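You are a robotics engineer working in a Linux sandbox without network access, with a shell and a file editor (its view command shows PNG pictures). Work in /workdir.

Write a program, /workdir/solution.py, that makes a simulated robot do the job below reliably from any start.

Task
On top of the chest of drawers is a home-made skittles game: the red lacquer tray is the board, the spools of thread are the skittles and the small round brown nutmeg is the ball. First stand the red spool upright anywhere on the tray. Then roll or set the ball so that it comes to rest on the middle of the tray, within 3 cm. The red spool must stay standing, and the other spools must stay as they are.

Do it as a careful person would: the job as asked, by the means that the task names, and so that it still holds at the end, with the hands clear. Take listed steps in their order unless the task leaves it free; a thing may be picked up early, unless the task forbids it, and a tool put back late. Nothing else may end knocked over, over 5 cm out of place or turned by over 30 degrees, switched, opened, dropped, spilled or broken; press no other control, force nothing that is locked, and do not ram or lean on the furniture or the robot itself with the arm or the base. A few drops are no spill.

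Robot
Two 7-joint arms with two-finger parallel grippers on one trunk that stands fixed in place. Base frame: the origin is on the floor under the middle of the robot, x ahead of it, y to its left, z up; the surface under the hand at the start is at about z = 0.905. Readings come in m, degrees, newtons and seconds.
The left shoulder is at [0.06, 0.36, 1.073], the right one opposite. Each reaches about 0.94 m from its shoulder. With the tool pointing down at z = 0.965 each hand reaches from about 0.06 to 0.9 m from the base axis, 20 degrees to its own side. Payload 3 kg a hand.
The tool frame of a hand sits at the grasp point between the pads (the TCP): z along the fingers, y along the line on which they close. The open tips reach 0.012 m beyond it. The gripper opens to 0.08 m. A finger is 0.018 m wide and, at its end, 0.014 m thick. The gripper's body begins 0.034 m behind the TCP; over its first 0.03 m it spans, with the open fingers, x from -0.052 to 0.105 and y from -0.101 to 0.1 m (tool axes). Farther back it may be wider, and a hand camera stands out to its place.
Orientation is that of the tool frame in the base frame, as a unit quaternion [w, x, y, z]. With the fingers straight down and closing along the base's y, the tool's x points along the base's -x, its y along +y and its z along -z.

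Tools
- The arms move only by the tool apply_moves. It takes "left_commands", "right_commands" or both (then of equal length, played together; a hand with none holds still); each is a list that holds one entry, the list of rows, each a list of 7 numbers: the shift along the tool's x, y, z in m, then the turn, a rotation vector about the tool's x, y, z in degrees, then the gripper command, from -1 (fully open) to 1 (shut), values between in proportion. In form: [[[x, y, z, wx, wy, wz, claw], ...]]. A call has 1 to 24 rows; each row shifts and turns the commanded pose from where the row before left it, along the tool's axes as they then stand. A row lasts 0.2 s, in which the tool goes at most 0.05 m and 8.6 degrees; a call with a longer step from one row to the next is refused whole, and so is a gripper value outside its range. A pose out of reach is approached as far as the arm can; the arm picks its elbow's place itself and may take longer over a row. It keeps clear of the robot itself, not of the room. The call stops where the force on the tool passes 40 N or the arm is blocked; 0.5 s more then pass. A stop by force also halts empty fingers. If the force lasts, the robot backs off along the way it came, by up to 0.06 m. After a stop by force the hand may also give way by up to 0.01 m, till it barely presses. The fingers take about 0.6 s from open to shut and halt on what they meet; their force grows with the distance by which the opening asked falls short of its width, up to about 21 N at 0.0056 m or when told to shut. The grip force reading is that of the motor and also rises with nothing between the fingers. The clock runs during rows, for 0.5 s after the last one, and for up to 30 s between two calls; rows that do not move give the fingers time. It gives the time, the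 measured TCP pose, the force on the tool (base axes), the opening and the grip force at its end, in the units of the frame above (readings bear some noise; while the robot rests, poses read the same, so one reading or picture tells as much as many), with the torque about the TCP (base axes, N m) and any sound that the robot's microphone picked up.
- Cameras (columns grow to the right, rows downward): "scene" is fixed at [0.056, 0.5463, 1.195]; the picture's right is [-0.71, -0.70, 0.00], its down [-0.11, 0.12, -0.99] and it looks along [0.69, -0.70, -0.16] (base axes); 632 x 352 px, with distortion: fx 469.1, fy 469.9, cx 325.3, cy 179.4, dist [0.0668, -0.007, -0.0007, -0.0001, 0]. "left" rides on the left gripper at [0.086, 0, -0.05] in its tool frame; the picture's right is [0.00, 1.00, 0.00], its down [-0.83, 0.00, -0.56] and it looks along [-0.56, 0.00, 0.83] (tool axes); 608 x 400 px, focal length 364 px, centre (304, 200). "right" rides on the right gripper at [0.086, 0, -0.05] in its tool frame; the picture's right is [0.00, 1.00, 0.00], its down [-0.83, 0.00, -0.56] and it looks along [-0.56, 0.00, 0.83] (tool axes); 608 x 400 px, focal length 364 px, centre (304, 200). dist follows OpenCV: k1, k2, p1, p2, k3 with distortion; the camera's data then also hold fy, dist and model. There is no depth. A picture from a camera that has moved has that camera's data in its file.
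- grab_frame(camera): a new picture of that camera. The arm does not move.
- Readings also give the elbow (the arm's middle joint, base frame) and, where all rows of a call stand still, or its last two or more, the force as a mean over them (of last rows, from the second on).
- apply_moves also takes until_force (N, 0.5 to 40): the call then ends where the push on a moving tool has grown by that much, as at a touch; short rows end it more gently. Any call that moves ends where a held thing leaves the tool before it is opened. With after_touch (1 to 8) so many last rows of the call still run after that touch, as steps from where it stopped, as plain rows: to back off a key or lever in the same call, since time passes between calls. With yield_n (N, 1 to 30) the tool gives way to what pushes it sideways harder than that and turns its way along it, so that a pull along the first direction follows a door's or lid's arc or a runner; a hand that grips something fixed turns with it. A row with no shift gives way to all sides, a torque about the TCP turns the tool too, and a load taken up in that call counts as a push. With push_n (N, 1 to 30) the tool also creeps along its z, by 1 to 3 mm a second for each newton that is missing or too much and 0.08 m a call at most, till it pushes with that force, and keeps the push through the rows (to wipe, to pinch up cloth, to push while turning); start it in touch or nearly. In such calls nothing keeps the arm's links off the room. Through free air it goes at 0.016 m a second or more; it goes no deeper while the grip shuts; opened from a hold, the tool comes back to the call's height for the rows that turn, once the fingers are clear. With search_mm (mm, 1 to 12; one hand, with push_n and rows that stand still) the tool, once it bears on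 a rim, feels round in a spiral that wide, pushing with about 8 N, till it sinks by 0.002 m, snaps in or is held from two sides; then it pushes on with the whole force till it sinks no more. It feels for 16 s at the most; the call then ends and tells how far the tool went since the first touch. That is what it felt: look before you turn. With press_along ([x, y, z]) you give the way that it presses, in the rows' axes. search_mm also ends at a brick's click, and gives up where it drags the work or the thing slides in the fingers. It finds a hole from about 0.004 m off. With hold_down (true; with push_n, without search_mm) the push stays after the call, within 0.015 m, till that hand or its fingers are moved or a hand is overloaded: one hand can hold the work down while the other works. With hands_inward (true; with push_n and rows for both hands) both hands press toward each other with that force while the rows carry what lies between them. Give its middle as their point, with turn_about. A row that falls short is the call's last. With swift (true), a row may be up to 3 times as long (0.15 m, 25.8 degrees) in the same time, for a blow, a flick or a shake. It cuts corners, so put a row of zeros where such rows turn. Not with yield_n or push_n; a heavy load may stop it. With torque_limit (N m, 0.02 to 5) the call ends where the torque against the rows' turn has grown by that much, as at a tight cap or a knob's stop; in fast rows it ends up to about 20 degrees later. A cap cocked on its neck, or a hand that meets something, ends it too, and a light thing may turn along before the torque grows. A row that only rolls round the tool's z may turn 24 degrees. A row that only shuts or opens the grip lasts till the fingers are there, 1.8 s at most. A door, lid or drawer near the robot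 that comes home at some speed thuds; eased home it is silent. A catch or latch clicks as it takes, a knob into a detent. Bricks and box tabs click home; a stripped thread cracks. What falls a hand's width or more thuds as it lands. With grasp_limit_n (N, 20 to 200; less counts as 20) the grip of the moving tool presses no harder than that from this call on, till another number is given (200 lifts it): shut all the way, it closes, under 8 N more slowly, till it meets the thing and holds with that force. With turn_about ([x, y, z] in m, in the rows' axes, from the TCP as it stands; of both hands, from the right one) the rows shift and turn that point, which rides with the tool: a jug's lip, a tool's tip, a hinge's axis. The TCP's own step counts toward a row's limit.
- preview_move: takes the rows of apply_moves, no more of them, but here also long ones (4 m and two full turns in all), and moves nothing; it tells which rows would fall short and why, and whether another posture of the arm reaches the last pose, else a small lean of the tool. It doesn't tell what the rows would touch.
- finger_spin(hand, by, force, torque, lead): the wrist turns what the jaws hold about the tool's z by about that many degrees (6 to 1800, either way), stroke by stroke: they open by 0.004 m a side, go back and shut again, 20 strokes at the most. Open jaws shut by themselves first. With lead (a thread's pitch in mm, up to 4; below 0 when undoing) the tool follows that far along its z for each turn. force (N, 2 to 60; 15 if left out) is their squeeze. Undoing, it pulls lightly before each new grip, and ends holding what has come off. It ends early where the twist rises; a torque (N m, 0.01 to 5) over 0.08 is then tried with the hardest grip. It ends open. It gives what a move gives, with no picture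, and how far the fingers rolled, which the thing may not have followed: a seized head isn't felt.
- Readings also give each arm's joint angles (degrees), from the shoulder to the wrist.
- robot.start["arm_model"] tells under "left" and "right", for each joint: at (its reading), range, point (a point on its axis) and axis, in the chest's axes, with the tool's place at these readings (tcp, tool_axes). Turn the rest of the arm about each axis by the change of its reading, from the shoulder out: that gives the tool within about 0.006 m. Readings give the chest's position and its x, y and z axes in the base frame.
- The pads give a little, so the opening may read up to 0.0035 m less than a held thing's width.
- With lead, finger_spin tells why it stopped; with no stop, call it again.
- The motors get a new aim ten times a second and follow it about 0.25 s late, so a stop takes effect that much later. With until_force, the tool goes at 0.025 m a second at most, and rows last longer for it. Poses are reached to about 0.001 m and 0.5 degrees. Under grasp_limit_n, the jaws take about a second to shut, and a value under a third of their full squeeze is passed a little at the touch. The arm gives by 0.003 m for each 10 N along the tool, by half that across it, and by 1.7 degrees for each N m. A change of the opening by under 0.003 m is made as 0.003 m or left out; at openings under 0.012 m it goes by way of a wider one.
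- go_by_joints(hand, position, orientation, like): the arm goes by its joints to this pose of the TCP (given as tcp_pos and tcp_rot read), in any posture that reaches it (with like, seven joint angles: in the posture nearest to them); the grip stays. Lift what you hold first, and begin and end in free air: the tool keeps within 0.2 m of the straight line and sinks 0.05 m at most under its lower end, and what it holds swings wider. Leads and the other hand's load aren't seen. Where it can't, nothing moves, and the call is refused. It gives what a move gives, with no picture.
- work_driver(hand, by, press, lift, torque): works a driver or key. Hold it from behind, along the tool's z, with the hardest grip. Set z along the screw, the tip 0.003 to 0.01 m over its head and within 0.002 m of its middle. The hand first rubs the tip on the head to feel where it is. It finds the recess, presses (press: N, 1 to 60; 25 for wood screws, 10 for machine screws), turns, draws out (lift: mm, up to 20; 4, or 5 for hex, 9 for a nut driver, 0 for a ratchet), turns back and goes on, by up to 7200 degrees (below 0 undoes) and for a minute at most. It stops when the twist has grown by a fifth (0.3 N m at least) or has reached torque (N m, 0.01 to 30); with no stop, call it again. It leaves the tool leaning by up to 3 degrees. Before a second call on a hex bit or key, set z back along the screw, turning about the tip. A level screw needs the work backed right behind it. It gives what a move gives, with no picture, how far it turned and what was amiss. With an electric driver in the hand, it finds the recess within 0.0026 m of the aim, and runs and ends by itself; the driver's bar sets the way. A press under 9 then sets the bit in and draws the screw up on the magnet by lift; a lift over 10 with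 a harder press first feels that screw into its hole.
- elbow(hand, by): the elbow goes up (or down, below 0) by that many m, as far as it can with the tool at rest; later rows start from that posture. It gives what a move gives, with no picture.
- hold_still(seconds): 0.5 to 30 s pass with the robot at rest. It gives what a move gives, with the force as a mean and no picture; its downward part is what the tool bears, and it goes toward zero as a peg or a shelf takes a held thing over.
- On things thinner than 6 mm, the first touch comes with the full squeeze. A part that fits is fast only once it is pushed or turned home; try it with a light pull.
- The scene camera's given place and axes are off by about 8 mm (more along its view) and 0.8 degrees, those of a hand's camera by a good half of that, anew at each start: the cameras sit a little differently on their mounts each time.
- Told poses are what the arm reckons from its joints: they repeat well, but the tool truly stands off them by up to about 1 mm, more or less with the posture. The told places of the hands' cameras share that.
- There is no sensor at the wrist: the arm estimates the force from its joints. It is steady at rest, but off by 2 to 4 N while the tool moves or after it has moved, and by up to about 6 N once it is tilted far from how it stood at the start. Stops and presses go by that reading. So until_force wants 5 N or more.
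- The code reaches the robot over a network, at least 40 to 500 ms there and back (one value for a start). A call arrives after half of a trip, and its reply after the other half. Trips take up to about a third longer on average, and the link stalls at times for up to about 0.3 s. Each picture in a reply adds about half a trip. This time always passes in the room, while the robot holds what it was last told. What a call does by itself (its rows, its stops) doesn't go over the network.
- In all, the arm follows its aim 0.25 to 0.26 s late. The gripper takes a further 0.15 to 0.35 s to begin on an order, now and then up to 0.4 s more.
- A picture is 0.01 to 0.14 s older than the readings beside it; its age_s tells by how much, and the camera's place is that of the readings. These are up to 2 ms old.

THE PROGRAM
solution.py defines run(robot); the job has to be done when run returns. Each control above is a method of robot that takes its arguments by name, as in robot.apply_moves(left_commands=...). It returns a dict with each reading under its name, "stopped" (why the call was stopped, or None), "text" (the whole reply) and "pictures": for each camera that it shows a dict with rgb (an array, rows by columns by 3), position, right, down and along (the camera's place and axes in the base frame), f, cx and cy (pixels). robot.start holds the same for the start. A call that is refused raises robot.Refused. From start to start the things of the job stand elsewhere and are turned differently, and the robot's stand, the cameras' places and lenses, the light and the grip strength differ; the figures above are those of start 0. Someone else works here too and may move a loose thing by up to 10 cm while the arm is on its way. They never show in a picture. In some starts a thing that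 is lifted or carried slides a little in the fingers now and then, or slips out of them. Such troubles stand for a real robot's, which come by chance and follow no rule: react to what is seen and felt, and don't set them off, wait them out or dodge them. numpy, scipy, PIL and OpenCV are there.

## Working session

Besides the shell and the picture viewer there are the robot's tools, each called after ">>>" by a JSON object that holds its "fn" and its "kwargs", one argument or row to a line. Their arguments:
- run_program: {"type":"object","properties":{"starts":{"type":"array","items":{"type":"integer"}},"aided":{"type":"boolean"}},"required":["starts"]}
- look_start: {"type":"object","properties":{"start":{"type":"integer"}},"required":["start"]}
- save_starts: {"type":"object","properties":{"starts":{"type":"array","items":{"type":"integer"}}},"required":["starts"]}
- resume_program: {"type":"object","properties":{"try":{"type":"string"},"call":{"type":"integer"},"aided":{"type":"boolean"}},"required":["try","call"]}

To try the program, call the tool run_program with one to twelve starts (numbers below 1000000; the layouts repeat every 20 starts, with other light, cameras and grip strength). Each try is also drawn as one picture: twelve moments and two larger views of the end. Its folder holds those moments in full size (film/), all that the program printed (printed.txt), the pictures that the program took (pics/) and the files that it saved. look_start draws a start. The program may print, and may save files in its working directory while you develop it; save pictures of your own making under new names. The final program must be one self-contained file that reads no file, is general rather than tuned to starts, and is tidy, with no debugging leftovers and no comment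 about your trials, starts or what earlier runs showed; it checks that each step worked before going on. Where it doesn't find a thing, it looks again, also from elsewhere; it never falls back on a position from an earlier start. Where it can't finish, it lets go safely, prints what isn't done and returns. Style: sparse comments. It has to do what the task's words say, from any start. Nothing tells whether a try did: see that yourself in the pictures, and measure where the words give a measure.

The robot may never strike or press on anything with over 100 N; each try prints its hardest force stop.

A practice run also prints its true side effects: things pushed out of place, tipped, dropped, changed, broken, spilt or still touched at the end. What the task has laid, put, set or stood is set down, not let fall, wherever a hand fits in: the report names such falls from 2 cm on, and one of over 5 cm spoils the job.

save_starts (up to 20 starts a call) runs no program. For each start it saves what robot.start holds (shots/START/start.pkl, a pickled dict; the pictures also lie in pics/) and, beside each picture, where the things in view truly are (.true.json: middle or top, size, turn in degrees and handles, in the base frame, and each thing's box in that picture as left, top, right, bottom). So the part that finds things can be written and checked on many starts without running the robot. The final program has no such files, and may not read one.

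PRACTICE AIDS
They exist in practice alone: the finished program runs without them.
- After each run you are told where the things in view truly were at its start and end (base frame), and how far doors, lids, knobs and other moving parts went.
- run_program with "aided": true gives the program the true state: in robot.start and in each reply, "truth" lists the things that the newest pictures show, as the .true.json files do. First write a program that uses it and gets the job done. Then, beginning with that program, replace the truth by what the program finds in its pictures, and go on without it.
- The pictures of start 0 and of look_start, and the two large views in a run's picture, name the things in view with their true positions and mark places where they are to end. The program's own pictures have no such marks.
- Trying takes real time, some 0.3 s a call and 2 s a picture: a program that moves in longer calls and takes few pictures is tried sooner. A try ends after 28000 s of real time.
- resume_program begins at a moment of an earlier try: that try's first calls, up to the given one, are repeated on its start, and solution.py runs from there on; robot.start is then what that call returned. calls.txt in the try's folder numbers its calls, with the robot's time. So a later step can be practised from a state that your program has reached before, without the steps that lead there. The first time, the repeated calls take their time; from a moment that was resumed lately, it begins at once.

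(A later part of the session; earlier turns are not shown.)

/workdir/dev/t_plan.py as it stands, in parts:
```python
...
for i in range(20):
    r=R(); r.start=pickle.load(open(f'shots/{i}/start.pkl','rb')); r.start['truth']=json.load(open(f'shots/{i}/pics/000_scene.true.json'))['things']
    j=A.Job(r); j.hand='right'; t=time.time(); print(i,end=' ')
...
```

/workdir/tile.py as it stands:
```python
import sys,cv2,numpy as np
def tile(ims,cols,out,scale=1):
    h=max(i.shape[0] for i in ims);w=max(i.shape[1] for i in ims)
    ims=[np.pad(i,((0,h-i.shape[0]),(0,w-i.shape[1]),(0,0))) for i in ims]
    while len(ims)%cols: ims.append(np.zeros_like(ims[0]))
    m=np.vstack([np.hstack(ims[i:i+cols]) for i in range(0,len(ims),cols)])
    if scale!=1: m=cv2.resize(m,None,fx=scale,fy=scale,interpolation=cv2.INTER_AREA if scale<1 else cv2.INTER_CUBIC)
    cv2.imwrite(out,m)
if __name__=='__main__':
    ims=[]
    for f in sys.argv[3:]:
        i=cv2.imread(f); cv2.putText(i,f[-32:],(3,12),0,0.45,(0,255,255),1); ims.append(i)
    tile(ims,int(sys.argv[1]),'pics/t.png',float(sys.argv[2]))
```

>>> {"fn": "run_program", "kwargs": {
  "starts": [0,19],
  "aided": true
}}

```text
start 0: the program crashed; ended at 60 s after 45 calls; force stops 0; side effects: none; picture: runs/005_start0/film.png
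truly, at the start (base frame, m): spool of thread middle [0.568, 0.079, 0.922], turned -120.0 degrees; tray top [0.661, -0.14, 0.91], turned 90.0 degrees; nutmeg middle [0.687, 0.091, 0.916], turned 73.0 degrees; hand vacuum power button middle [0.658, 0.3, 1.057], slid to -0.0 (shut 0.0, open 0.002); hand vacuum middle [0.578, 0.3, 0.98], turned 0.0 degrees; spool of thread middle [0.741, -0.21, 0.927], turned 0.0 degrees; lucky gourd ornament middle [0.72, 0.47, 0.95], turned -90.0 degrees; spool of thread middle [0.741, -0.15, 0.927], turned 0.0 degrees; lacquer serving tray middle [0.661, -0.14, 0.915], turned 90.0 degrees; spool of thread middle [0.741, -0.09, 0.927], turned 0.0 degrees; chest origami drawer middle [0.531, 0.322, 0.779], slid to 0.0 (shut 0.0, open 0.302); pendulum clock door middle [0.691, -0.641, 1.28], turned to 0.0 degrees (shut 0.0, open 100.0)
truly, at the end (base frame, m): spool of thread middle [0.591, -0.035, 0.927], turned -111.0 degrees; tray top [0.661, -0.14, 0.91], turned 90.0 degrees; nutmeg middle [0.785, 0.099, 0.916], turned 67.0 degrees; hand vacuum power button middle [0.658, 0.3, 1.057], slid to -0.0 (shut 0.0, open 0.002); spool of thread middle [0.741, -0.09, 0.927], turned 0.0 degrees; hand vacuum middle [0.578, 0.3, 0.98], turned 0.0 degrees; lacquer serving tray middle [0.661, -0.14, 0.915], turned 90.0 degrees; spool of thread middle [0.741, -0.15, 0.927], turned 0.0 degrees; spool of thread middle [0.741, -0.21, 0.927], turned 0.0 degrees; chest towel drawer middle [0.531, -0.122, 0.779], slid to -0.0 (shut 0.0, open 0.302); lucky gourd ornament middle [0.72, 0.47, 0.95], turned -90.0 degrees; chest origami drawer middle [0.531, 0.322, 0.779], slid to 0.0 (shut 0.0, open 0.302)
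truly, parts that move: hand vacuum power button slides from 0 (shut) to 2 (open) mm: -0 at the start, -0 to -0 on the way, -0 at the end; chest origami drawer slides from 0 (shut) to 302 (open) mm: 0 at the start, 0 to 0 on the way, 0 at the end; pendulum clock door turns from 0 (shut) to 100 (open) degrees: 0 at the start, 0 to 0 on the way, 0 at the end; pendulum clock winding crank turns from 0 (shut) to 360 (open) degrees: 0 at the start, 0 to 0 on the way, 0 at the end; chest towel drawer slides from 0 (shut) to 302 (open) mm: -0 at the start, -0 to -0 on the way, -0 at the end
o [ 0.591 -0.035  0.929] [-30.   0.] err [ 0.5 -0.1  4.7] open 0.0208 F [0.5, -0.5, -0.2] q7 65.1 slack [ 0.174 57.531] stop stopped in row 8 (right hand): the force on the tool changed by as much as was asked; the commanded pose now lies on the row's line, as far along as the tool got {}
     TEXT ["stopped in row 8 (right hand): the force on the tool changed by as much as was asked; the commanded pose now lies on the row's line, as far along as the tool got"]
  look red_down {'red': array([ 0.591, -0.035,  0.927])}  0
  t=46.7 right go [ 0.592 -0.035  0.934] [-30.   0.] err [-0.1  0.   0. ] open 0.0447 F [1.4, -0.3, 0.3] q7 65.0 slack [ 0.173 57.563] stop None {}
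  look red_let {}  0
  t=48.5 right go [ 0.592 -0.035  0.999] [-30.   0.] err [-0.3 -0.9  0.2] open 0.0447 F [0.0, 0.2, -2.9] q7 63.7 slack [ 0.161 57.563] stop None {}
  look red_after {}  0
  t=50.0 right go [ 0.591 -0.036  1.105] [-30.   0.] err [-0.2  0.7  0.5] open 0.0447 F [1.2, -1.2, -1.7] q7 63.2 slack [ 0.127 57.619] stop None {}
  t=51.2 right go [ 0.591 -0.036  1.105] [-30.   0.] err [ 0.5 -0.1 -1. ] open 0.0798 F [0.8, 0.4, 0.4] q7 62.8 slack [ 0.127 57.619] stop None {}
  look red_top {}  0
PLAN ball (0.038000000000000006, 'right', (0.024, 0, 0, np.float64(0.020248456731316578), 0.052), (0.024, 0, 0, np.float64(0.02693173323230861), 0.045), array([ 0.661, -0.14 ,  0.921]))
  t=54.9 right go [0.687 0.091 1.105] [0. 0.] err [-5.2 -4.3  0.5] open 0.0798 F [0.3, -1.2, -0.4] q7 38.6 slack [-1.3000e-02  8.3273e+01] stop None {}
  look ball_high {}  0
  t=57.7 right go [0.687 0.091 0.985] [0. 0.] err [ 0.6  0.6 -1. ] open 0.0517 F [0.0, -0.6, -1.8] q7 38.4 slack [1.7000e-02 8.3273e+01] stop None {}
  look ball_hover {'ball': array([0.785, 0.099, 0.916])}  0
  t=59.5 right go [0.687 0.091 1.105] [0. 0.] err [ -0.4  -0.6 -15.4] open 0.0517 F [0.4, -0.6, -1.5] q7 37.1 slack [-1.3000e-02  8.3273e+01] stop None {}
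PLAN ball None
Traceback (most recent call last):
  File "solution.py", line 257, in run
    try: j.run()
         ~~~~~^^
  File "solution.py", line 249, in run
    if self.shift(name): break
       ~~~~~~~~~~^^^^^^
  File "solution.py", line 202, in shift
    sc, h, a, b, spot = self.plan(name)
    ^^^^^^^^^^^^^^^^^
TypeError: cannot unpack non-iterable NoneType object

start 19: the program crashed; ended at 37 s after 22 calls; force stops 0; side effects: none; picture: runs/005_start19/film.png
truly, at the start (base frame, m): spool of thread middle [0.51, 0.195, 0.922], turned 0.0 degrees; tray top [0.53, -0.025, 0.91], turned 90.0 degrees; nutmeg middle [0.42, 0.215, 0.916], turned 0.0 degrees; spool of thread middle [0.61, -0.095, 0.927], turned 0.0 degrees; spool of thread middle [0.61, -0.035, 0.927], turned 0.0 degrees; hand vacuum power button middle [0.608, 0.3, 1.057], slid to -0.0 (shut 0.0, open 0.002); spool of thread middle [0.61, 0.025, 0.927], turned 0.0 degrees; lacquer serving tray middle [0.53, -0.025, 0.915], turned 90.0 degrees; hand vacuum middle [0.528, 0.3, 0.98], turned 0.0 degrees; lucky gourd ornament middle [0.67, 0.47, 0.95], turned -90.0 degrees; chest towel drawer middle [0.481, -0.122, 0.779], slid to -0.0 (shut 0.0, open 0.302); chest origami drawer middle [0.481, 0.322, 0.779], slid to 0.0 (shut 0.0, open 0.302)
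truly, at the end (base frame, m): spool of thread middle [0.603, 0.221, 0.922], turned 24.0 degrees; tray top [0.53, -0.025, 0.91], turned 90.0 degrees; nutmeg middle [0.42, 0.215, 0.916], turned 0.0 degrees; hand vacuum power button middle [0.608, 0.3, 1.057], slid to -0.0 (shut 0.0, open 0.002); hand vacuum middle [0.528, 0.3, 0.98], turned 0.0 degrees; spool of thread middle [0.61, 0.025, 0.927], turned 0.0 degrees; lacquer serving tray middle [0.53, -0.025, 0.915], turned 90.0 degrees; spool of thread middle [0.61, -0.035, 0.927], turned 0.0 degrees; chest origami drawer middle [0.481, 0.322, 0.779], slid to 0.0 (shut 0.0, open 0.302); spool of thread middle [0.61, -0.095, 0.927], turned 0.0 degrees; lucky gourd ornament middle [0.67, 0.47, 0.95], turned -90.0 degrees
truly, parts that move: hand vacuum power button slides from 0 (shut) to 2 (open) mm: -0 at the start, -0 to -0 on the way, -0 at the end; chest towel drawer slides from 0 (shut) to 302 (open) mm: -0 at the start, -0 to -0 on the way, -0 at the end; chest origami drawer slides from 0 (shut) to 302 (open) mm: 0 at the start, 0 to 0 on the way, 0 at the end; pendulum clock door turns from 0 (shut) to 100 (open) degrees: 0 at the start, 0 to 0 on the way, 0 at the end; pendulum clock winding crank turns from 0 (shut) to 360 (open) degrees: 0 at the start, 0 to 0 on the way, 0 at the end
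0.8] q7 19.7 slack [ 0.098 94.552] stop None {}
  look L1 {}  0
  t=7.6 left go [0.56 0.36 1.26] [ 0. 15.] err [-0.3  1.1  0.7] open 0.0801 F [0.4, 1.8, 1.4] q7 -0.2 slack [9.00e-02 1.19e+02] stop None {}
  look L2 {}  0
  t=10.9 right go [ 0.36 -0.46  1.26] [0. 0.] err [-0.1 -0.2  1.2] open 0.0801 F [0.3, 0.7, -0.4] q7 -4.5 slack [  0.257 137.435] stop None {}
  t=14.1 left go [0.52  0.115 1.13 ] [-75.   0.] err [ 0.6 -0.7  0.3] open 0.0801 F [-0.5, 1.1, 1.3] q7 -47.8 slack [  0.205 162.04 ] stop None {}
  look L3 {}  0
  t=17.9 left go [0.52  0.115 1.13 ] [0. 0.] err [0.4 0.7 0.3] open 0.0801 F [-0.5, -0.7, 2.1] q7 26.3 slack [ 0.205 90.96 ] stop None {}
  look L4 {}  0
  t=21.5 left go [0.36 0.46 1.26] [0. 0.] err [-0.9 -0.4  0.4] open 0.0801 F [-1.0, 0.2, 1.1] q7 -8.7 slack [  0.257 137.435] stop None {}
  t=25.3 right go [ 0.54  -0.005  1.13 ] [0. 0.] err [-1.5  0.2  0.6] open 0.0801 F [0.9, -0.5, -0.1] q7 37.7 slack [ 0.139 82.514] stop None {}
  look R2 {}  0
  t=29.5 right go [ 0.52  -0.065  1.13 ] [90.  0.] err [-0.1  0.2  0.6] open 0.0801 F [2.1, 0.7, 1.1] q7 -57.9 slack [  0.183 151.672] stop None {}
  look R3 {}  0
PLAN red (np.float64(0.03481522541437174), 'right', (0.018, 80, -22, np.float64(0.020513400927082426), 0.052), (0.017599999999999998, 100, -22, np.float64(0.023757155589512628), 0.045), array([0.53 , 0.08 , 0.927]))
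  t=33.0 right go [0.51  0.195 1.105] [ 80. -22.] err [ 1.3 -0.1 -1.2] open 0.0801 F [0.1, -0.3, -0.3] q7 -33.3 slack [1.15000e-01 1.49395e+02] stop None {}
  look red_high {}  0
  t=35.2 right go [0.51  0.195 0.992] [ 80. -22.] err [ 0.2 -0.1  0.3] open 0.052 F [-0.4, 0.3, -0.1] q7 -35.7 slack [1.42000e-01 1.51285e+02] stop None {}
  look red_hover {'red': array([0.603, 0.221, 0.922])}  0
  t=37.2 right go [0.51  0.195 1.105] [ 80. -22.] err [ 0.5 -1.   0.1] open 0.052 F [0.8, -0.5, -0.7] q7 -33.9 slack [1.15000e-01 1.49395e+02] stop None {}
PLAN red None
Traceback (most recent call last):
  File "solution.py", line 257, in run
    try: j.run()
         ~~~~~^^
  File "solution.py", line 249, in run
    if self.shift(name): break
       ~~~~~~~~~~^^^^^^
  File "solution.py", line 202, in shift
    sc, h, a, b, spot = self.plan(name)
    ^^^^^^^^^^^^^^^^^
TypeError: cannot unpack non-iterable NoneType object
```

```bash
cd /workdir; ls runs/005_start0/pics | tail -8; ls runs/005_start19/pics | tail -6; python3 tile.py 2 1 $(ls runs/005_start0/pics/*right.png | tail -2) $(ls runs/005_start19/pics/*right.png | tail -2); grep -v TEXT runs/005_start0/printed.txt | sed -n '17,40p' | cut -c1-170
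```

```text
044_right.json
044_right.png
048_right.json
048_right.png
050_right.json
050_right.png
053_right.json
053_right.png
021_right.json
021_right.png
024_right.json
024_right.png
026_right.json
026_right.png
  look R3 {}  0
PLAN red (np.float64(0.043319095711011404), 'right', (0.023200000000000002, -40, 0, np.float64(0.018278851500122144), 0.052), (np.float64(0.017290072761868), -30, 0, np.f
  t=31.7 right go [0.568 0.079 1.105] [-40.   0.] err [-0.5  0.4 -1. ] open 0.0801 F [1.9, -1.5, -0.7] q7 83.9 slack [ 0.082 38.167] stop None {}
  look red_high {}  0
  t=33.3 right go [0.568 0.079 0.992] [-40.   0.] err [0.4 0.6 0.2] open 0.052 F [0.9, -2.0, -0.6] q7 84.6 slack [ 0.115 38.167] stop None {}
  look red_hover {}  0
  t=34.6 right go [0.568 0.079 0.957] [-40.   0.] err [-0.1 -0.7 -0.4] open 0.052 F [1.0, -0.8, 0.1] q7 84.9 slack [ 0.122 38.167] stop None {}
  t=36.4 right go [0.568 0.079 0.927] [-40.   0.] err [-0.6  0.3 -0.4] open 0.052 F [1.2, -1.3, -0.2] q7 84.9 slack [ 0.125 38.167] stop None {}
  look red_at {}  0
  t=38.0 right go [0.568 0.079 0.927] [-40.   0.] err [0.6 0.5 0.9] open 0.0208 F [1.3, -1.0, 1.2] q7 85.3 slack [ 0.125 38.167] stop None {}
  look red_shut {}  0
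  t=39.5 right go [0.568 0.079 0.959] [-40.   0.] err [-0.4 -0.8 -1. ] open 0.0208 F [-0.3, 0.1, -0.9] q7 84.8 slack [ 0.121 38.167] stop None {}
  look red_lift {'red': array([0.567, 0.078, 0.952])}  0
  t=41.5 right go [ 0.591 -0.035  0.959] [-30.   0.] err [-0.5  0.  -0.1] open 0.0208 F [0.9, 0.8, -0.1] q7 64.1 slack [ 0.169 57.531] stop None {}
  look red_over {'red': array([ 0.59 , -0.035,  0.953])}  0
  t=42.8 right go [ 0.591 -0.035  0.942] [-30.   0.] err [0.7 0.2 1.1] open 0.0208 F [1.1, -1.6, -0.1] q7 64.9 slack [ 0.172 57.531] stop None {}
  t=45.1 right go [ 0.591 -0.035  0.929] [-30.   0.] err [ 0.5 -0.1  4.7] open 0.0208 F [0.5, -0.5, -0.2] q7 65.1 slack [ 0.174 57.531] stop stopped in row 8 (right hand)
  look red_down {'red': array([ 0.591, -0.035,  0.927])}  0
  t=46.7 right go [ 0.592 -0.035  0.934] [-30.   0.] err [-0.1  0.   0. ] open 0.0447 F [1.4, -0.3, 0.3] q7 65.0 slack [ 0.173 57.563] stop None {}
  look red_let {}  0
  t=48.5 right go [ 0.592 -0.035  0.999] [-30.   0.] err [-0.3 -0.9  0.2] open 0.0447 F [0.0, 0.2, -2.9] q7 63.7 slack [ 0.161 57.563] stop None {}
  look red_after {}  0
  t=50.0 right go [ 0.591 -0.036  1.105] [-30.   0.] err [-0.2  0.7  0.5] open 0.0447 F [1.2, -1.2, -1.7] q7 63.2 slack [ 0.127 57.619] stop None {}
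  t=51.2 right go [ 0.591 -0.036  1.105] [-30.   0.] err [ 0.5 -0.1 -1. ] open 0.0798 F [0.8, 0.4, 0.4] q7 62.8 slack [ 0.127 57.619] stop None {}
```

View /workdir/pics/t.png

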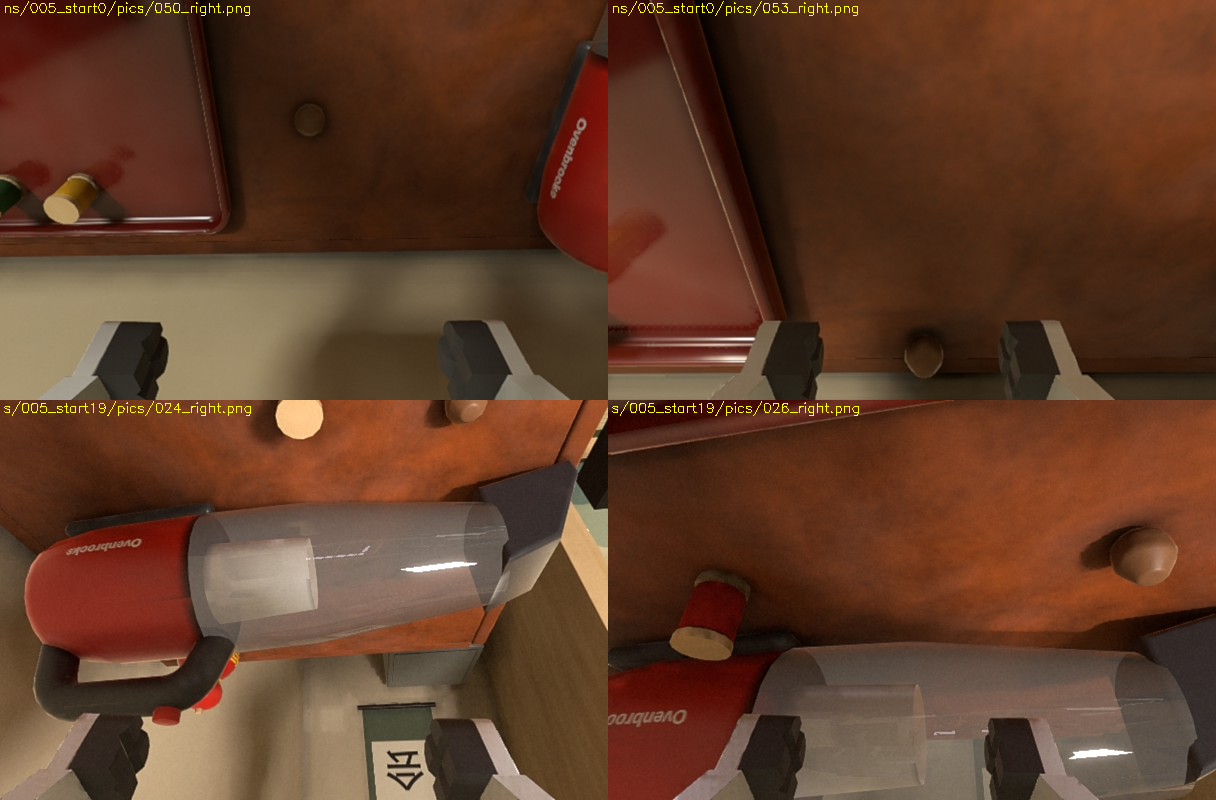

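```bash
cd /workdir; cat > dev/geo.py <<'E'
from dataclasses import dataclass, field

import cv2
import numpy as np
from scipy import ndimage
from scipy.optimize import least_squares
from scipy.spatial.transform import Rotation

TABLE = 0.905
TRAY_FLOOR = TABLE + 0.005
TRAY_RIM = TABLE + 0.020
TRAY_HALF = np.array([0.120, 0.165])
SPOOL_R, SPOOL_HALF, BALL_R = 0.012, 0.017, 0.011
UP = np.array([0.0, 0.0, 1.0])
SIDE = {"left": 1, "right": -1}
SHOULDER = {hand: np.array([0.06, 0.36 * side, 1.073]) for hand, side in SIDE.items()}
GRID_LOW = np.array([0.28, -0.48, TABLE])
GRID_STEP = 0.004
GRID_SHAPE = (160, 265, 48)


# ---------------------------------------------------------------- geometry

def orient(yaw, pitch):
    """Tool axes. At (0, 0) the fingers point down; a positive pitch raises the camera side."""
    a, b = np.broadcast_arrays(np.radians(yaw), np.radians(pitch))
    ca, sa, cb, sb = np.cos(a), np.sin(a), np.cos(b), np.sin(b)
    return np.stack([np.stack([-ca * cb, -sa, -ca * sb], -1),
                     np.stack([-sa * cb, ca, -sa * sb], -1),
                     np.stack([sb, 0 * sb, -cb], -1)], -2)


def turn(degrees):
    c, s = np.cos(np.radians(degrees)), np.sin(np.radians(degrees))
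    return np.array([[c, -s], [s, c]])


def length(v):
    return np.sqrt(np.sum(np.square(v), axis=-1))


def outside(flat, above):
    """Distance from an upright solid, given the distances from its outline and over its top."""
    return (np.hypot(np.maximum(flat, 0), np.maximum(above, 0))
            + np.minimum(np.maximum(flat, above), 0))


def box(xs, ys, zs, step):
    axes = [np.linspace(a, b, int(np.ceil(abs(b - a) / step)) + 1) for a, b in (xs, ys, zs)]
    return np.stack(np.meshgrid(*axes), -1).reshape(-1, 3)


HAND_BODY = np.vstack([
    box((-0.022, 0.022), (-0.101, 0.101), (-0.034, -0.034), 0.015),
    box((-0.028, 0.028), (-0.103, 0.103), (-0.060, -0.120), 0.060),
    box((-0.052, -0.030), (-0.017, 0.017), (-0.040, -0.040), 0.012),
    box((-0.052, -0.052), (-0.017, 0.017), (-0.059, -0.078), 0.020),
    box((0.076, 0.102), (-0.016, 0.016), (-0.045, -0.045), 0.016),
    box((0.110, 0.110), (-0.016, 0.016), (-0.058, -0.080), 0.022),
    box((0.045, 0.060), (0.0, 0.0), (-0.070, -0.070), 0.015),
    box((-0.070, -0.070), (-0.070, 0.070), (-0.105, -0.140), 0.070)])


def finger_points(opening):
    h = opening / 2
    one = np.vstack([box((-0.009, 0.009), (h, h + 0.014), (-0.004, 0.012), 0.016),
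                     box((-0.011, 0.011), (h + 0.004, h + 0.022), (-0.014, -0.014), 0.022),
                     box((-0.011, 0.011), (h + 0.010, h + 0.027), (-0.024, -0.024), 0.022)])
    return np.vstack([one, one * [1, -1, 1]])


def arm_posture(hand, tcp, yaw, pitch):
    """Spare reach (m), spare turn of the last joint (degrees) and points on wrist and forearm."""
    axes = orient(yaw, pitch)
    x, y, z = axes[..., 0], axes[..., 1], axes[..., 2]
    corner = tcp - 0.207 * z
    span = corner - SHOULDER[hand]
    out = span - np.sum(span * z, -1, keepdims=True) * z
    out /= length(out)[..., None]
    wrist = corner - 0.088 * out
    arm = wrist - SHOULDER[hand]
    reach = length(arm)
    plain = yaw - np.degrees(np.arctan2(span[..., 1], span[..., 0]))
    roll = np.degrees(np.arctan2(-np.sum(out * y, -1), -np.sum(out * x, -1)))
    joint = SIDE[hand] * (plain + (roll - plain + 180) % 360 - 180)
    bend = np.arccos(np.clip((reach ** 2 + 0.393 ** 2 - 0.327 ** 2) / (0.786 * reach), -1, 1))
    back = -arm / reach[..., None] * np.cos(bend)[..., None] + UP * np.sin(bend)[..., None]
    links = np.stack([tcp - 0.13 * z, corner, wrist, wrist + 0.08 * back, wrist + 0.18 * back], -2)
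    return 0.712 - reach, np.minimum(119 - joint, joint + 209), links


# ---------------------------------------------------------------- what is known of the scene

@dataclass
class Thing:
    centre: np.ndarray
    axis: np.ndarray = field(default_factory=UP.copy)
    is_ball: bool = False

    @property
    def lying(self):
        return abs(self.axis[2]) < 0.7

    def distance(self, points):
        d = points - self.centre
        if self.is_ball:
            return outside(length(d[..., :2]), d[..., 2]).clip(0) - BALL_R
        if self.lying:
            along = d[..., :2] @ self.axis[:2]
            across = d[..., :2] @ (turn(90) @ self.axis[:2])
            flat = outside(np.abs(along) - SPOOL_HALF, np.abs(across) - SPOOL_R)
            return outside(flat, d[..., 2] - SPOOL_R)
        return outside(length(d[..., :2]) - SPOOL_R, d[..., 2] - SPOOL_HALF)


@dataclass
class Tray:
    centre: np.ndarray
    yaw: float

    def edge_distance(self, xy):
        q = np.abs((xy - self.centre) @ turn(self.yaw)) - TRAY_HALF + 0.018
        return outside(q[..., 0], q[..., 1]) - 0.018

    def point(self, local):
        return self.centre + np.asarray(local) @ turn(self.yaw).T


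class Scene:
    def __init__(self):
        self.tray = None
        self.things = {}
        self.wall = None
        self.bulk = None

    def set_bulk(self, heights):
        solid = np.arange(GRID_SHAPE[2]) * GRID_STEP < heights[..., None]
        self.bulk = (ndimage.distance_transform_edt(~solid) - 0.5) * GRID_STEP

    def ground(self, xy):
        return np.where(self.tray.edge_distance(xy) < 0, TRAY_FLOOR, TABLE)

    def distance(self, points, without=None):
        """Distance of points from all that stands on the chest, and from the wall."""
        cells = (points - GRID_LOW) / GRID_STEP
        beyond = length(cells - np.clip(cells, 0, np.array(GRID_SHAPE) - 1)) * GRID_STEP
        d = ndimage.map_coordinates(self.bulk, np.moveaxis(cells, -1, 0), order=1, mode="nearest")
        d = np.minimum(np.hypot(d, beyond) * np.sign(d), self.wall - points[..., 0])
        rim = np.abs(self.tray.edge_distance(points[..., :2]) + 0.006) - 0.006
        d = np.minimum(d, outside(rim, points[..., 2] - TRAY_RIM))
        for name, thing in self.things.items():
            if name != without:
                d = np.minimum(d, thing.distance(points))
        return d

    def hand_gap(self, tcp, yaw, pitch, opening, target=None):
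        """Least distance of the hand from anything; its fingers may be next to the target."""
        axes = np.swapaxes(orient(yaw, pitch), -1, -2)
        body = HAND_BODY @ axes + tcp[..., None, :]
        fingers = finger_points(opening) @ axes + tcp[..., None, :]
        gap = np.minimum(self.distance(body, target), body[..., 2] - self.ground(body[..., :2]))
        return np.minimum(gap.min(-1), self.distance(fingers, target).min(-1))

    def arm_gap(self, links):
        return np.minimum(self.distance(links), links[..., 2] - TRAY_FLOOR).min(-1) - 0.052
E
cat > dev/truthscene.py <<'E'
import numpy as np
from geo import *
def vac_heights(c):
    X=GRID_LOW[0]+np.arange(GRID_SHAPE[0])[:,None]*GRID_STEP-c[0]; Y=GRID_LOW[1]+np.arange(GRID_SHAPE[1])[None]*GRID_STEP-c[1]
    r=np.interp(X,[-0.195,-0.19,-0.14,-0.13,-0.02,0.04,0.13,0.16,0.18],[0,0.036,0.036,0.032,0.049,0.054,0.054,0.045,0])
    zc=np.interp(X,[-0.19,-0.13,0.04],[0.03,0.045,0.056])
    H=np.where(np.abs(Y)<r,zc+np.sqrt(np.maximum(r*r-Y*Y,0))*1.1,0)
    H=np.maximum(H,((np.abs(Y)<0.018)&(X>0.03)&(X<0.195))*0.162)
    return H
def scene_from(T):
    s=Scene()
    sp=sorted([o for o in T if o['name']=='spool of thread'],key=lambda o:(o['centre'][2],o['centre'][1]))
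    for n,o in zip(['red','blue','green','yellow'],sp): s.things[n]=Thing(np.array(o['centre']))
    for o in T:
        if o['name']=='hand vacuum': s.vac=np.array(o['centre']); s.set_bulk(vac_heights(o['centre'])); s.wall=o['centre'][0]+0.244
        if o['name']=='lacquer serving tray': s.tray=Tray(np.array(o['centre'][:2]),o['yaw']-90)
        if o['name']=='nutmeg': s.things['ball']=Thing(np.array(o['centre']),is_ball=True)
    return s
E
cat > dev/mc0.py <<'E'
import sys,json,time; sys.path.insert(0,'dev')
from geo import *; from truthscene import *
rng=np.random.default_rng(0)
Y,P=[a.ravel() for a in np.meshgrid(np.arange(-240,241,10.),[-35,-30,-25,-20,-15,-8,0,10,20,30,35,40,45,50])]
def best(s,name,offs,sides=(0,)):
    t=s.things[name]; R=orient(Y,P); a=np.radians(np.abs(P)); low=0.012*np.cos(a)+0.009*np.sin(a)
    out=-1
    for side in sides:
      for off in offs:
        z=np.maximum(t.centre[2]+(0.008 if name=='red' else 0),TABLE+low+0.003)
        back=-R[:,:,2]*[1,1,0]; back/=np.maximum(length(back),0.3)[:,None]
        tcp=t.centre*[1,1,0]+z[:,None]*UP+back*off+R[:,:,1]*side
        ok=np.zeros(len(Y),bool)
        for h in SIDE:
            re,ro,li=arm_posture(h,tcp,Y,P); ok|=(re>0)&(ro>12)&(s.arm_gap(li)>0.005)
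        if ok.any(): out=max(out,s.hand_gap(tcp[ok],Y[ok],P[ok],0.036 if side==0 else 2*abs(side)+0.032,name).max())
    return out
res=[];t0=time.time()
for i in range(20):
    s=scene_from(json.load(open(f'shots/{i}/pics/000_scene.true.json'))['things'])
    row=[]
    for name in ('red','ball'):
        c0=s.things[name].centre.copy(); row.append(round(best(s,name,[0]),3))
        for k in range(20):
            a=rng.uniform(0,6.283); c=c0+rng.uniform(0.05,0.1)*np.array([np.cos(a),np.sin(a),0])
            s.things[name].centre=c
            if s.tray.edge_distance(c[:2])<0.02 or s.distance(c[None]+[0,0,0.01],name)[0]<0.022 or c[0]>s.vac[0]+0.215 or c[0]<s.vac[0]-0.18: continue
            g=[best(s,name,[0])]
            g.append(max(g[0],best(s,name,[0.004])) if g[0]<0.008 else g[0])
            g.append(max(g[1],best(s,name,[0],(-0.024,0.024))) if g[1]<0.008 else g[1])
            res.append(g)
            if g[0]<0.004: print('  ',i,name,c.round(3),np.round(g,3))
        s.things[name].centre=c0
        if name=='red': s.things['red'].centre=np.append(s.tray.point([-0.06,-0.1]),0.927)
    print(i,row)
res=np.array(res); print(len(res),(res<0.004).mean(0),(res<0.002).mean(0),time.time()-t0)
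E
python3 dev/mc0.py 2>&1 | sed 's/np.float64//g'
```

```text
0 [(0.041), (0.037)]
1 [(0.046), (0.049)]
2 [(0.031), (0.015)]
3 [(0.038), (0.044)]
4 [(0.027), (0.033)]
5 [(0.053), (0.041)]
   6 ball [0.729 0.252 0.916] [0.002 0.003 0.014]
6 [(0.042), (0.033)]
7 [(0.034), (0.046)]
8 [(0.031), (0.042)]
9 [(0.039), (0.045)]
10 [(0.055), (0.04)]
11 [(0.011), (0.02)]
   12 red [0.68  0.257 0.922] [0.002 0.005 0.013]
12 [(0.043), (0.019)]
13 [(0.059), (0.047)]
14 [(0.059), (0.042)]
15 [(0.015), (0.02)]
16 [(0.041), (0.04)]
17 [(0.043), (0.046)]
18 [(0.045), (0.049)]
19 [(0.023), (0.013)]
563 [0.0035524 0.0017762 0.       ] [0.0017762 0.        0.       ] 21.69478702545166
```

```bash
cd /workdir; cat > dev/plan.py <<'E'
from geo import *


# ---------------------------------------------------------------- planning

YAWS = np.arange(-240.0, 241.0, 10.0)
PITCHES = [0, -8, -15, -20, -25, -30, -35, 10, 20, 30, 35, 40, 45, 50]
HOVER = 0.06
LET_GO = 0.040


@dataclass
class Plan:
    hand: str
    pick: np.ndarray
    opening: float
    put: np.ndarray


def pose_of(tcp, yaw, pitch):
    return np.array([*tcp, yaw, pitch], float)


def raised(pose, height):
    return pose + [0, 0, height, 0, 0]


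def tip_depth(pitch):
    a = np.radians(np.abs(pitch))
    return 0.012 * np.cos(a) + 0.009 * np.sin(a)


def rate(scene, hand, tcp, yaw, pitch, opening, target):
    """Merit of hand poses; minus infinity where they are out of reach or touch something."""
    tcp = np.broadcast_to(tcp, yaw.shape + (3,))
    reach, roll, links = arm_posture(hand, tcp, yaw, pitch)
    usable = (reach > 0.002) & (roll > 15)
    gap = np.full(yaw.shape, -1.0)
    gap[usable] = np.minimum(scene.arm_gap(links[usable]),
                             scene.hand_gap(tcp[usable], yaw[usable], pitch[usable], opening, target))
    merit = (np.minimum(gap, 0.016) + np.minimum(gap, 0.008) + 0.25 * np.minimum(reach, 0.02)
             + 1e-4 * np.minimum(roll, 35) - 2e-4 * np.abs(pitch) - 1e-5 * np.abs(yaw))
    return np.where(gap > 0.0025, merit, -np.inf)


def grip_offset(thing, pitch):
    """From the thing's middle to the TCP that holds it."""
    if thing.is_ball:
        return UP * (tip_depth(pitch) + 0.0025 - BALL_R)
    return UP * (0.005 if pitch == 0 else 0.007)


def plan_shift(scene, name, spots, current):
    """Best way to take a standing thing and set it, as it stood, on one of the (centre, merit) spots."""
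    thing = scene.things[name]
    best, best_merit = None, -np.inf
    for styles in ([(0.050, 0.0, 0.0), (0.036, 0.0, -0.006)],
                   [(0.080, -0.024, 0.0), (0.080, 0.024, 0.0)]):
        for hand in SIDE:
            for pitch in PITCHES:
                pitches = np.full(YAWS.shape, float(pitch))
                offset = grip_offset(thing, pitch)
                grips = []
                for opening, aside, bonus in styles:
                    tcp = thing.centre + offset + aside * orient(YAWS, pitches)[..., 1]
                    merit = rate(scene, hand, tcp, YAWS, pitches, opening, name) + bonus
                    if merit.max() + 0.03 > best_merit and np.isfinite(merit.max()):
                        grips.append((opening, tcp, merit + 0.002 * (hand == current)))
                for centre, worth in spots if grips else []:
                    put = rate(scene, hand, centre + offset, YAWS, pitches, LET_GO, name)
                    for opening, tcp, pick in grips:
                        total = pick[:, None] + 0.6 * put + worth - 2e-5 * np.abs(YAWS[:, None] - YAWS)
                        i, j = np.unravel_index(np.argmax(total), total.shape)
                        if total[i, j] > best_merit:
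                            best_merit = total[i, j]
                            best = Plan(hand, pose_of(tcp[i], YAWS[i], pitch), opening,
                                        pose_of(centre + offset, YAWS[j], pitch))
        if best:
            return best
    return None


def spool_spots(scene):
    """Places on the tray for the red spool that leave the ball's way and the middle free."""
    tray, ball = scene.tray, scene.things.get("ball")
    spots = []
    for local in [(a, b) for a in (-0.065, 0.0, 0.065) for b in (-0.105, 0.105)]:
        centre = np.append(tray.point(local), TRAY_FLOOR + SPOOL_HALF)
        if scene.distance(centre[None], "red")[0] < 0.035:
            continue
        worth = -0.02 * length(centre - scene.things["red"].centre)
        if ball:
            way = np.linspace(ball.centre[:2], tray.centre, 30)
            worth += 0.25 * min(length(way - centre[:2]).min(), 0.06)
        spots.append((centre, worth))
    return spots


def within_reach(hand, pose):
    pose = pose.copy()
    for _ in range(4):
        lack = 0.006 - arm_posture(hand, pose[:3], pose[3], pose[4])[0]
        if lack > 0:
            inward = SHOULDER[hand][:2] - pose[:2]
            pose[:2] += lack * inward / length(inward)
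    return pose


def steps(a, b, shift, degrees):
    count = max(1, int(np.ceil(max(length(b[:3] - a[:3]) / shift, length(b[3:] - a[3:]) / degrees))))
    return np.linspace(a, b, count + 1)[1:]


def way_gaps(scene, hand, poses, opening, target, load):
    tcp, yaw, pitch = poses[:, :3], poses[:, 3], poses[:, 4]
    reach, roll, links = arm_posture(hand, tcp, yaw, pitch)
    gap = np.minimum(scene.hand_gap(tcp, yaw, pitch, opening, target), scene.arm_gap(links))
    if load is not None:
        carried = load @ np.swapaxes(orient(yaw, pitch), -1, -2) + tcp[:, None]
        gap = np.minimum(gap, scene.distance(carried, target).min(-1))
    return np.where((reach > -0.004) & (roll > 3), gap, -1.0)


def route(scene, hand, start, goal, opening, lowest, wanted, target=None, load=None):
    """The lowest up-across-down way that keeps the wanted gap, else the clearest; None if all touch."""
    ends = way_gaps(scene, hand, np.array([start, goal]), opening, target, load)
    hub = np.append(scene.tray.centre, 0.0)
    best, best_gap = None, -np.inf
    for height in lowest + np.array([0.0, 0.01, 0.02, 0.04, 0.07, 0.11, 0.15, 0.2]):
        a, b = (within_reach(hand, raised(p, max(height - p[2], 0))) for p in (start, goal))
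        hub[2] = max(a[2], b[2])
        ways = [[a, b],
                [a, within_reach(hand, pose_of((a[:3] + b[:3]) / 2, *a[3:])), b],
                [a, within_reach(hand, pose_of((a[:3] + b[:3]) / 2, *b[3:])), b],
                [a, within_reach(hand, pose_of(hub, *a[3:])), within_reach(hand, pose_of(hub, *b[3:])), b]]
        for way in ways:
            way = [start, *way, goal]
            poses = np.vstack([steps(p, q, 0.01, 4.0) for p, q in zip(way, way[1:])])
            needed = np.minimum.reduce([np.full(len(poses), wanted)] + [
                gap + 0.15 * length(poses[:, :2] - end[:2]) for gap, end in zip(ends, (start, goal))])
            gaps = way_gaps(scene, hand, poses, opening, target, load)
            if np.all(gaps > needed - 0.001):
                return way[1:]
            if gaps.min() > best_gap + 0.001:
                best, best_gap = way[1:], gaps.min()
    return best if best_gap > min(0.003, ends.min() - 0.001) else None
E
cat > dev/aided2.py <<'E'
from geo import *
from plan import *
from truthscene import *
import pickle, time

class Arms:
    def __init__(self, robot):
        self.robot, self.state = robot, robot.start
        self.yaw = {hand: 0.0 for hand in SIDE}
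        self.claw = {hand: -1.0 for hand in SIDE}
    def frame(self, hand):
        w, x, y, z = self.state[hand + "_tcp_rot"]
        return np.array(self.state[hand + "_tcp_pos"], float), Rotation.from_quat([x, y, z, w]).as_matrix()
    def pose(self, hand):
        tcp, axes = self.frame(hand)
        yaw = np.degrees(np.arctan2(-axes[0, 1], axes[1, 1]))
        yaw = self.yaw[hand] + (yaw - self.yaw[hand] + 180) % 360 - 180
        return pose_of(tcp, yaw, np.degrees(np.arctan2(axes[2, 0], -axes[2, 2])))
    def opening(self, hand):
        return self.state[hand + "_opening"]
    def move(self, hand, way, shift=0.04, rest=0, opening=None, **guard):
        if opening is not None: self.claw[hand] = float(1 - opening / 0.04)
        way = [self.pose(hand), *way]
        poses = [way[0]] if len(way)==1 else [p for a, b in zip(way, way[1:]) if length((b-a)*[1,1,1,.001,.001])>0.0007 or b is way[-1] for p in steps(a, b, shift, 7.0)]
        poses += [poses[-1]] * rest
        for first in range(0, len(poses), 24):
            tcp, axes = self.frame(hand)
            rows = []
            for pose in poses[first:first + 24]:
                aim = orient(*pose[3:])
                spin = Rotation.from_matrix(axes.T @ aim).as_rotvec(degrees=True)
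                rows.append([*(axes.T @ (pose[:3] - tcp)).tolist(), *spin.tolist(), self.claw[hand]])
                tcp, axes = pose[:3], aim
            self.state = s = self.robot.apply_moves(**{hand + "_commands": [rows]}, **guard)
            self.yaw[hand] = poses[first:first+24][len(rows)//2 if s['stopped'] else -1][3]
            if s['stopped']: break
        e=self.pose(hand)-way[-1]
        print(f"  t={s['t']} {hand} to {way[-1].round(3).tolist()} n{len(way)-1} err {(e*[1000,1000,1000,1,1]).round(1).tolist()} open {s[hand+'_opening']} F {s[hand+'_wrist_force']} q {s[hand+'_joint angles']} sl {np.round(arm_posture(hand,way[-1][:3],*way[-1][3:])[:2],3)}")
        extra=[l for l in s['text'].split('\n') if not l.startswith(('left_','right_','left joints','right joints','chest','t:'))]
        if extra: print('     TEXT',extra)
        return not s['stopped']

class Job:
    def __init__(self, robot):
        self.robot=robot; self.arms=Arms(robot); self.scene=scene_from(robot.start['truth']); self.log=[]; self.tilt={}
    def look(self, cam, tag):
        r = self.robot.grab_frame(camera=cam); s=self.scene
        old={k:v.centre.copy() for k,v in s.things.items()}
        for o in r['truth']:
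            if o['name']=='nutmeg': s.things['ball'].centre=np.array(o['centre']); self.tilt['ball']=o['tilt']
            if o['name']=='spool of thread' and min(length(s.things[n].centre-o['centre']) for n in ('blue','green','yellow'))>0.008:
                s.things['red'].centre=np.array(o['centre']); self.tilt['red']=o['tilt']
            if o['name']=='lacquer serving tray' and length(s.tray.centre-o['centre'][:2])>0.002: print('TRAY MOVED',o)
        print('  look',tag,{k:v.centre.tolist() for k,v in s.things.items() if length(v.centre-old[k])>0.0008},self.tilt)
        self.log.append(dict(tag=tag,cam=cam,pic=r['pictures'][cam],truth=r['truth'],things={k:v.centre.copy() for k,v in s.things.items()},tilt=dict(self.tilt),state={k:v for k,v in self.arms.state.items() if k not in ('pictures','truth','text')}))
    def travel(self, hand, goal, opening=None, rest=1):
        a=self.arms; goal=within_reach(hand,np.array(goal,float))
        way=route(self.scene,hand,a.pose(hand),goal,max(a.opening(hand),opening or 0),TABLE+0.075,0.02)
        if way is None: print('NO ROUTE'); raise RuntimeError
        return a.move(hand,way,opening=opening,rest=rest)
    def use(self,hand):
        if hand!=self.hand: self.travel(self.hand,[0.34,SIDE[self.hand]*0.48,1.26,0,0],0.08,0); self.hand=hand
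    def shift(self,name):
        s,a=self.scene,self.arms; t0=time.time()
        spots=spool_spots(s) if name=='red' else [(np.append(s.tray.centre,TRAY_FLOOR+BALL_R),0)]
        p=plan_shift(s,name,spots,self.hand)
        print('PLAN',name,p,round(time.time()-t0,1))
        if p is None: return None
        h=p.hand; self.use(h); c0=s.things[name].centre.copy()
        moved=lambda: length(s.things[name].centre-c0)>0.006
        self.travel(h,raised(p.pick,HOVER),p.opening); self.look(h,name+'_hover')
        if moved(): print('MOVED',name,c0,s.things[name].centre); return False
        a.move(h,[raised(p.pick,0.03)],0.02)
        a.move(h,[p.pick],0.01,until_force=10); self.look(h,name+'_at')
        if moved(): print('MOVED late',name,c0,s.things[name].centre); a.move(h,[raised(p.pick,HOVER)]); return False
        a.move(h,[],opening=0,rest=3); self.look(h,name+'_shut')
        load=(box((-.012,.012),(-.012,.012),(-.017,-.017),.012) if name=='red' else box((-.007,.007),(-.007,.007),(-.011,-.011),.014))
        load=(load-grip_offset(s.things[name],p.pick[4]))@orient(*p.pick[3:])
        way=route(s,h,a.pose(h),raised(p.put,0.02),0.024,p.pick[2]+0.03,0.008,name,load)
        if way is None: print('NO CARRY ROUTE'); return None
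        ok=a.move(h,way[:1],0.012); self.look(h,name+'_lift')
        if ok and a.opening(h)>0.012: ok=a.move(h,way[1:],0.02); self.look(h,name+'_over')
        if not ok or a.opening(h)<0.012:
            print('LOST',name)
            for k in range(2): a.state=self.robot.hold_still(seconds=1.0); self.look(h,name+'_lost')
            a.move(h,[raised(a.pose(h),0.05)]); return False
        a.move(h,[raised(p.put,-0.004)],0.003,until_force=6); self.look(h,name+'_down')
        a.move(h,[],opening=LET_GO,rest=3); self.look(h,name+'_let')
        a.move(h,[within_reach(h,raised(a.pose(h),HOVER))],0.015,rest=1); self.look(h,name+'_after')
        return True
    def overview(self,tag):
        self.travel(self.hand,[0.52,0.1 if self.hand=='left' else -0.02,1.24,0,15],0.08); self.look(self.hand,tag)
    def run(self):
        a=self.arms
        def v(h,p,tag): a.move(h,[np.array(p,float)],rest=1); self.look(h,tag)
        v('right',[0.52,-0.14,1.26,0,15],'R1')
        v('left',[0.52,0.18,1.26,0,15],'L1'); v('left',[0.60,0.34,1.24,0,15],'L2'); v('left',[0.54,0.48,1.22,-35,10],'L3')
        a.move('left',[np.array([0.34,0.48,1.26,0,0])])
        t=self.scene.tray.centre
        v('right',[t[0]-0.01,t[1]+0.05,1.12,0,5],'R2'); v('right',[t[0]-0.01,t[1]+0.03,1.17,90,15],'R3')
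        self.hand='right'
        for name in ('red','ball'):
            for k in range(4):
                r=self.shift(name)
                if name=='red' or not r: self.overview(name+'_overview')
                if r or r is None or (name=='red' and self.tilt.get('red',0)>20): break
        self.overview('end')
        print('RESULT ball off',(self.scene.things['ball'].centre[:2]-self.scene.tray.centre).round(4),'red',self.scene.things['red'].centre,self.tilt)

def run(robot):
    j = Job(robot)
    try: j.run()
    finally: pickle.dump(j.log, open('log.pkl', 'wb'))
E
cat > build.py <<'E'
import sys,re
out=[]
for f in sys.argv[1:]:
    s=open(f'dev/{f}.py').read()
    s=re.sub(r'^from (geo|plan|truthscene|see|job|act) import .*\n','',s,flags=re.M)
    out.append(s.strip('\n'))
open('solution.py','w').write('\n\n\n'.join(out)+'\n')
E
cat > dev/t_plan.py <<'E'
import sys,json,time; sys.path.insert(0,'dev')
from geo import *; from truthscene import *; from plan import *
np.set_printoptions(precision=3,suppress=True)
for i in [0,2,5,6,11,12,15,19,100,119]:
    s=scene_from(json.load(open(f'shots/{i%100}/pics/000_scene.true.json'))['things'])
    if i==100: s.things['ball'].centre=np.array([0.785,0.099,0.916])
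    if i==119: s.things['red'].centre=np.array([0.603,0.221,0.922])
    for name in ('red','ball'):
        t=time.time()
        spots=spool_spots(s) if name=='red' else [(np.append(s.tray.centre,TRAY_FLOOR+BALL_R),0)]
        p=plan_shift(s,name,spots,'right'); t1=time.time()
        if p is None: print(i,name,None); continue
        load=(box((-.012,.012),(-.012,.012),(-.017,-.017),.012) if name=='red' else box((-.007,.007),(-.007,.007),(-.011,-.011),.014))
        load=(load-grip_offset(s.things[name],p.pick[4]))@orient(*p.pick[3:])
        w=route(s,p.hand,p.pick,raised(p.put,0.02),0.024,p.pick[2]+0.03,0.008,name,load)
        w0=route(s,p.hand,np.array([0.34,0.48*SIDE[p.hand],1.26,0,0]),within_reach(p.hand,raised(p.pick,HOVER)),0.05,TABLE+0.075,0.02)
        print(i,name,p.hand,p.pick,p.opening,p.put,round(t1-t,2),w and (len(w),round(w[0][2]-p.pick[2],3)),w0 and (len(w0),round(w0[-2][2],3)),round(time.time()-t1,2))
        s.things[name].centre=p.put[:3]-grip_offset(s.things[name],p.pick[4])
E
python3 dev/t_plan.py | sed 's/np.float64//g'; python3 build.py geo truthscene plan aided2
```

```text
0 red left [  0.568   0.079   0.927 -40.      0.   ] 0.05 [  0.596  -0.035   0.932 -40.      0.   ] 0.13 (3, (0.03)) (3, (0.987)) 0.01
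0 ball right [0.687 0.091 0.919 0.    0.   ] 0.05 [ 0.661 -0.14   0.924  0.     0.   ] 0.13 (3, (0.03)) (3, (0.98)) 0.01
2 red right [ 0.608  0.109  0.927 60.     0.   ] 0.05 [  0.645  -0.01    0.932 -30.      0.   ] 0.15 (3, (0.03)) (3, (0.987)) 0.01
2 ball right [ 0.563  0.074  0.919 90.     0.   ] 0.05 [ 0.58  -0.115  0.924 90.     0.   ] 0.14 (3, (0.03)) (3, (0.98)) 0.01
5 red right [0.565 0.099 0.927 0.    0.   ] 0.05 [ 0.638 -0.035  0.932  0.     0.   ] 0.14 (3, (0.03)) (3, (0.987)) 0.01
5 ball right [0.662 0.126 0.919 0.    0.   ] 0.05 [ 0.703 -0.14   0.924  0.     0.   ] 0.13 (3, (0.03)) (3, (0.98)) 0.01
6 red left [0.545 0.109 0.927 0.    0.   ] 0.05 [0.624 0.015 0.932 0.    0.   ] 0.13 (3, (0.03)) (3, (0.987)) 0.01
6 ball left [0.699 0.168 0.919 0.    0.   ] 0.05 [ 0.689 -0.09   0.924  0.     0.   ] 0.12 (3, (0.03)) (5, (0.98)) 0.03
11 red right [ 0.535  0.157  0.927 90.     0.   ] 0.036 [  0.645   0.066   0.932 140.      0.   ] 0.19 (3, (0.03)) (3, (0.987)) 0.01
11 ball right [ 0.483  0.155  0.919 90.     0.   ] 0.05 [ 0.58  -0.039  0.924 90.     0.   ] 0.14 (3, (0.03)) (3, (0.98)) 0.01
12 red left [  0.637   0.176   0.927 -30.      0.   ] 0.05 [  0.627   0.015   0.932 -30.      0.   ] 0.11 (3, (0.03)) (5, (0.987)) 0.03
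12 ball right [ 0.558  0.103  0.919 90.     0.   ] 0.05 [ 0.562 -0.09   0.924 90.     0.   ] 0.15 (3, (0.03)) (3, (0.98)) 0.01
15 red right [ 0.597  0.159  0.927 70.     0.   ] 0.05 [  0.645   0.065   0.932 140.      0.   ] 0.16 (3, (0.03)) (3, (0.987)) 0.01
15 ball right [ 0.54   0.154  0.919 90.     0.   ] 0.05 [ 0.58  -0.04   0.924 90.     0.   ] 0.14 (3, (0.03)) (3, (0.98)) 0.01
19 red right [  0.51    0.195   0.929  70.    -15.   ] 0.05 [  0.595   0.08    0.934 -30.    -15.   ] 0.19 (3, (0.03)) (3, (0.989)) 0.01
19 ball right [  0.42    0.215   0.921  80.    -15.   ] 0.05 [  0.53   -0.025   0.926  80.    -15.   ] 0.17 (3, (0.03)) (3, (0.981)) 0.01
100 red left [  0.568   0.079   0.927 -40.      0.   ] 0.05 [  0.596  -0.035   0.932 -40.      0.   ] 0.13 (3, (0.03)) (3, (0.987)) 0.01
100 ball right [  0.785   0.099   0.922   0.    -25.   ] 0.05 [  0.661  -0.14    0.927  50.    -25.   ] 0.09 (4, (0.03)) (3, (0.982)) 0.02
119 red left [  0.603   0.221   0.929 -90.     40.   ] 0.05 [  0.53    0.08    0.934 -80.     40.   ] 0.16 (3, (0.03)) (3, (1.09)) 0.11
119 ball right [  0.42    0.215   0.921  80.    -15.   ] 0.05 [  0.53   -0.025   0.926  80.    -15.   ] 0.16 (3, (0.04)) (3, (0.981)) 0.03
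```

```bash
cd /workdir; python3 - <<'E'
s=open('dev/aided2.py').read()
s=s.replace("""    j = Job(robot)
    try: j.run()
""","""    import sys
    sys.stdout=open('dbg.txt','w',buffering=1)
    j = Job(robot)
    try: j.run()
""")
open('dev/aided2.py','w').write(s)
E
python3 build.py geo truthscene plan aided2
```

```text
(no output)
```

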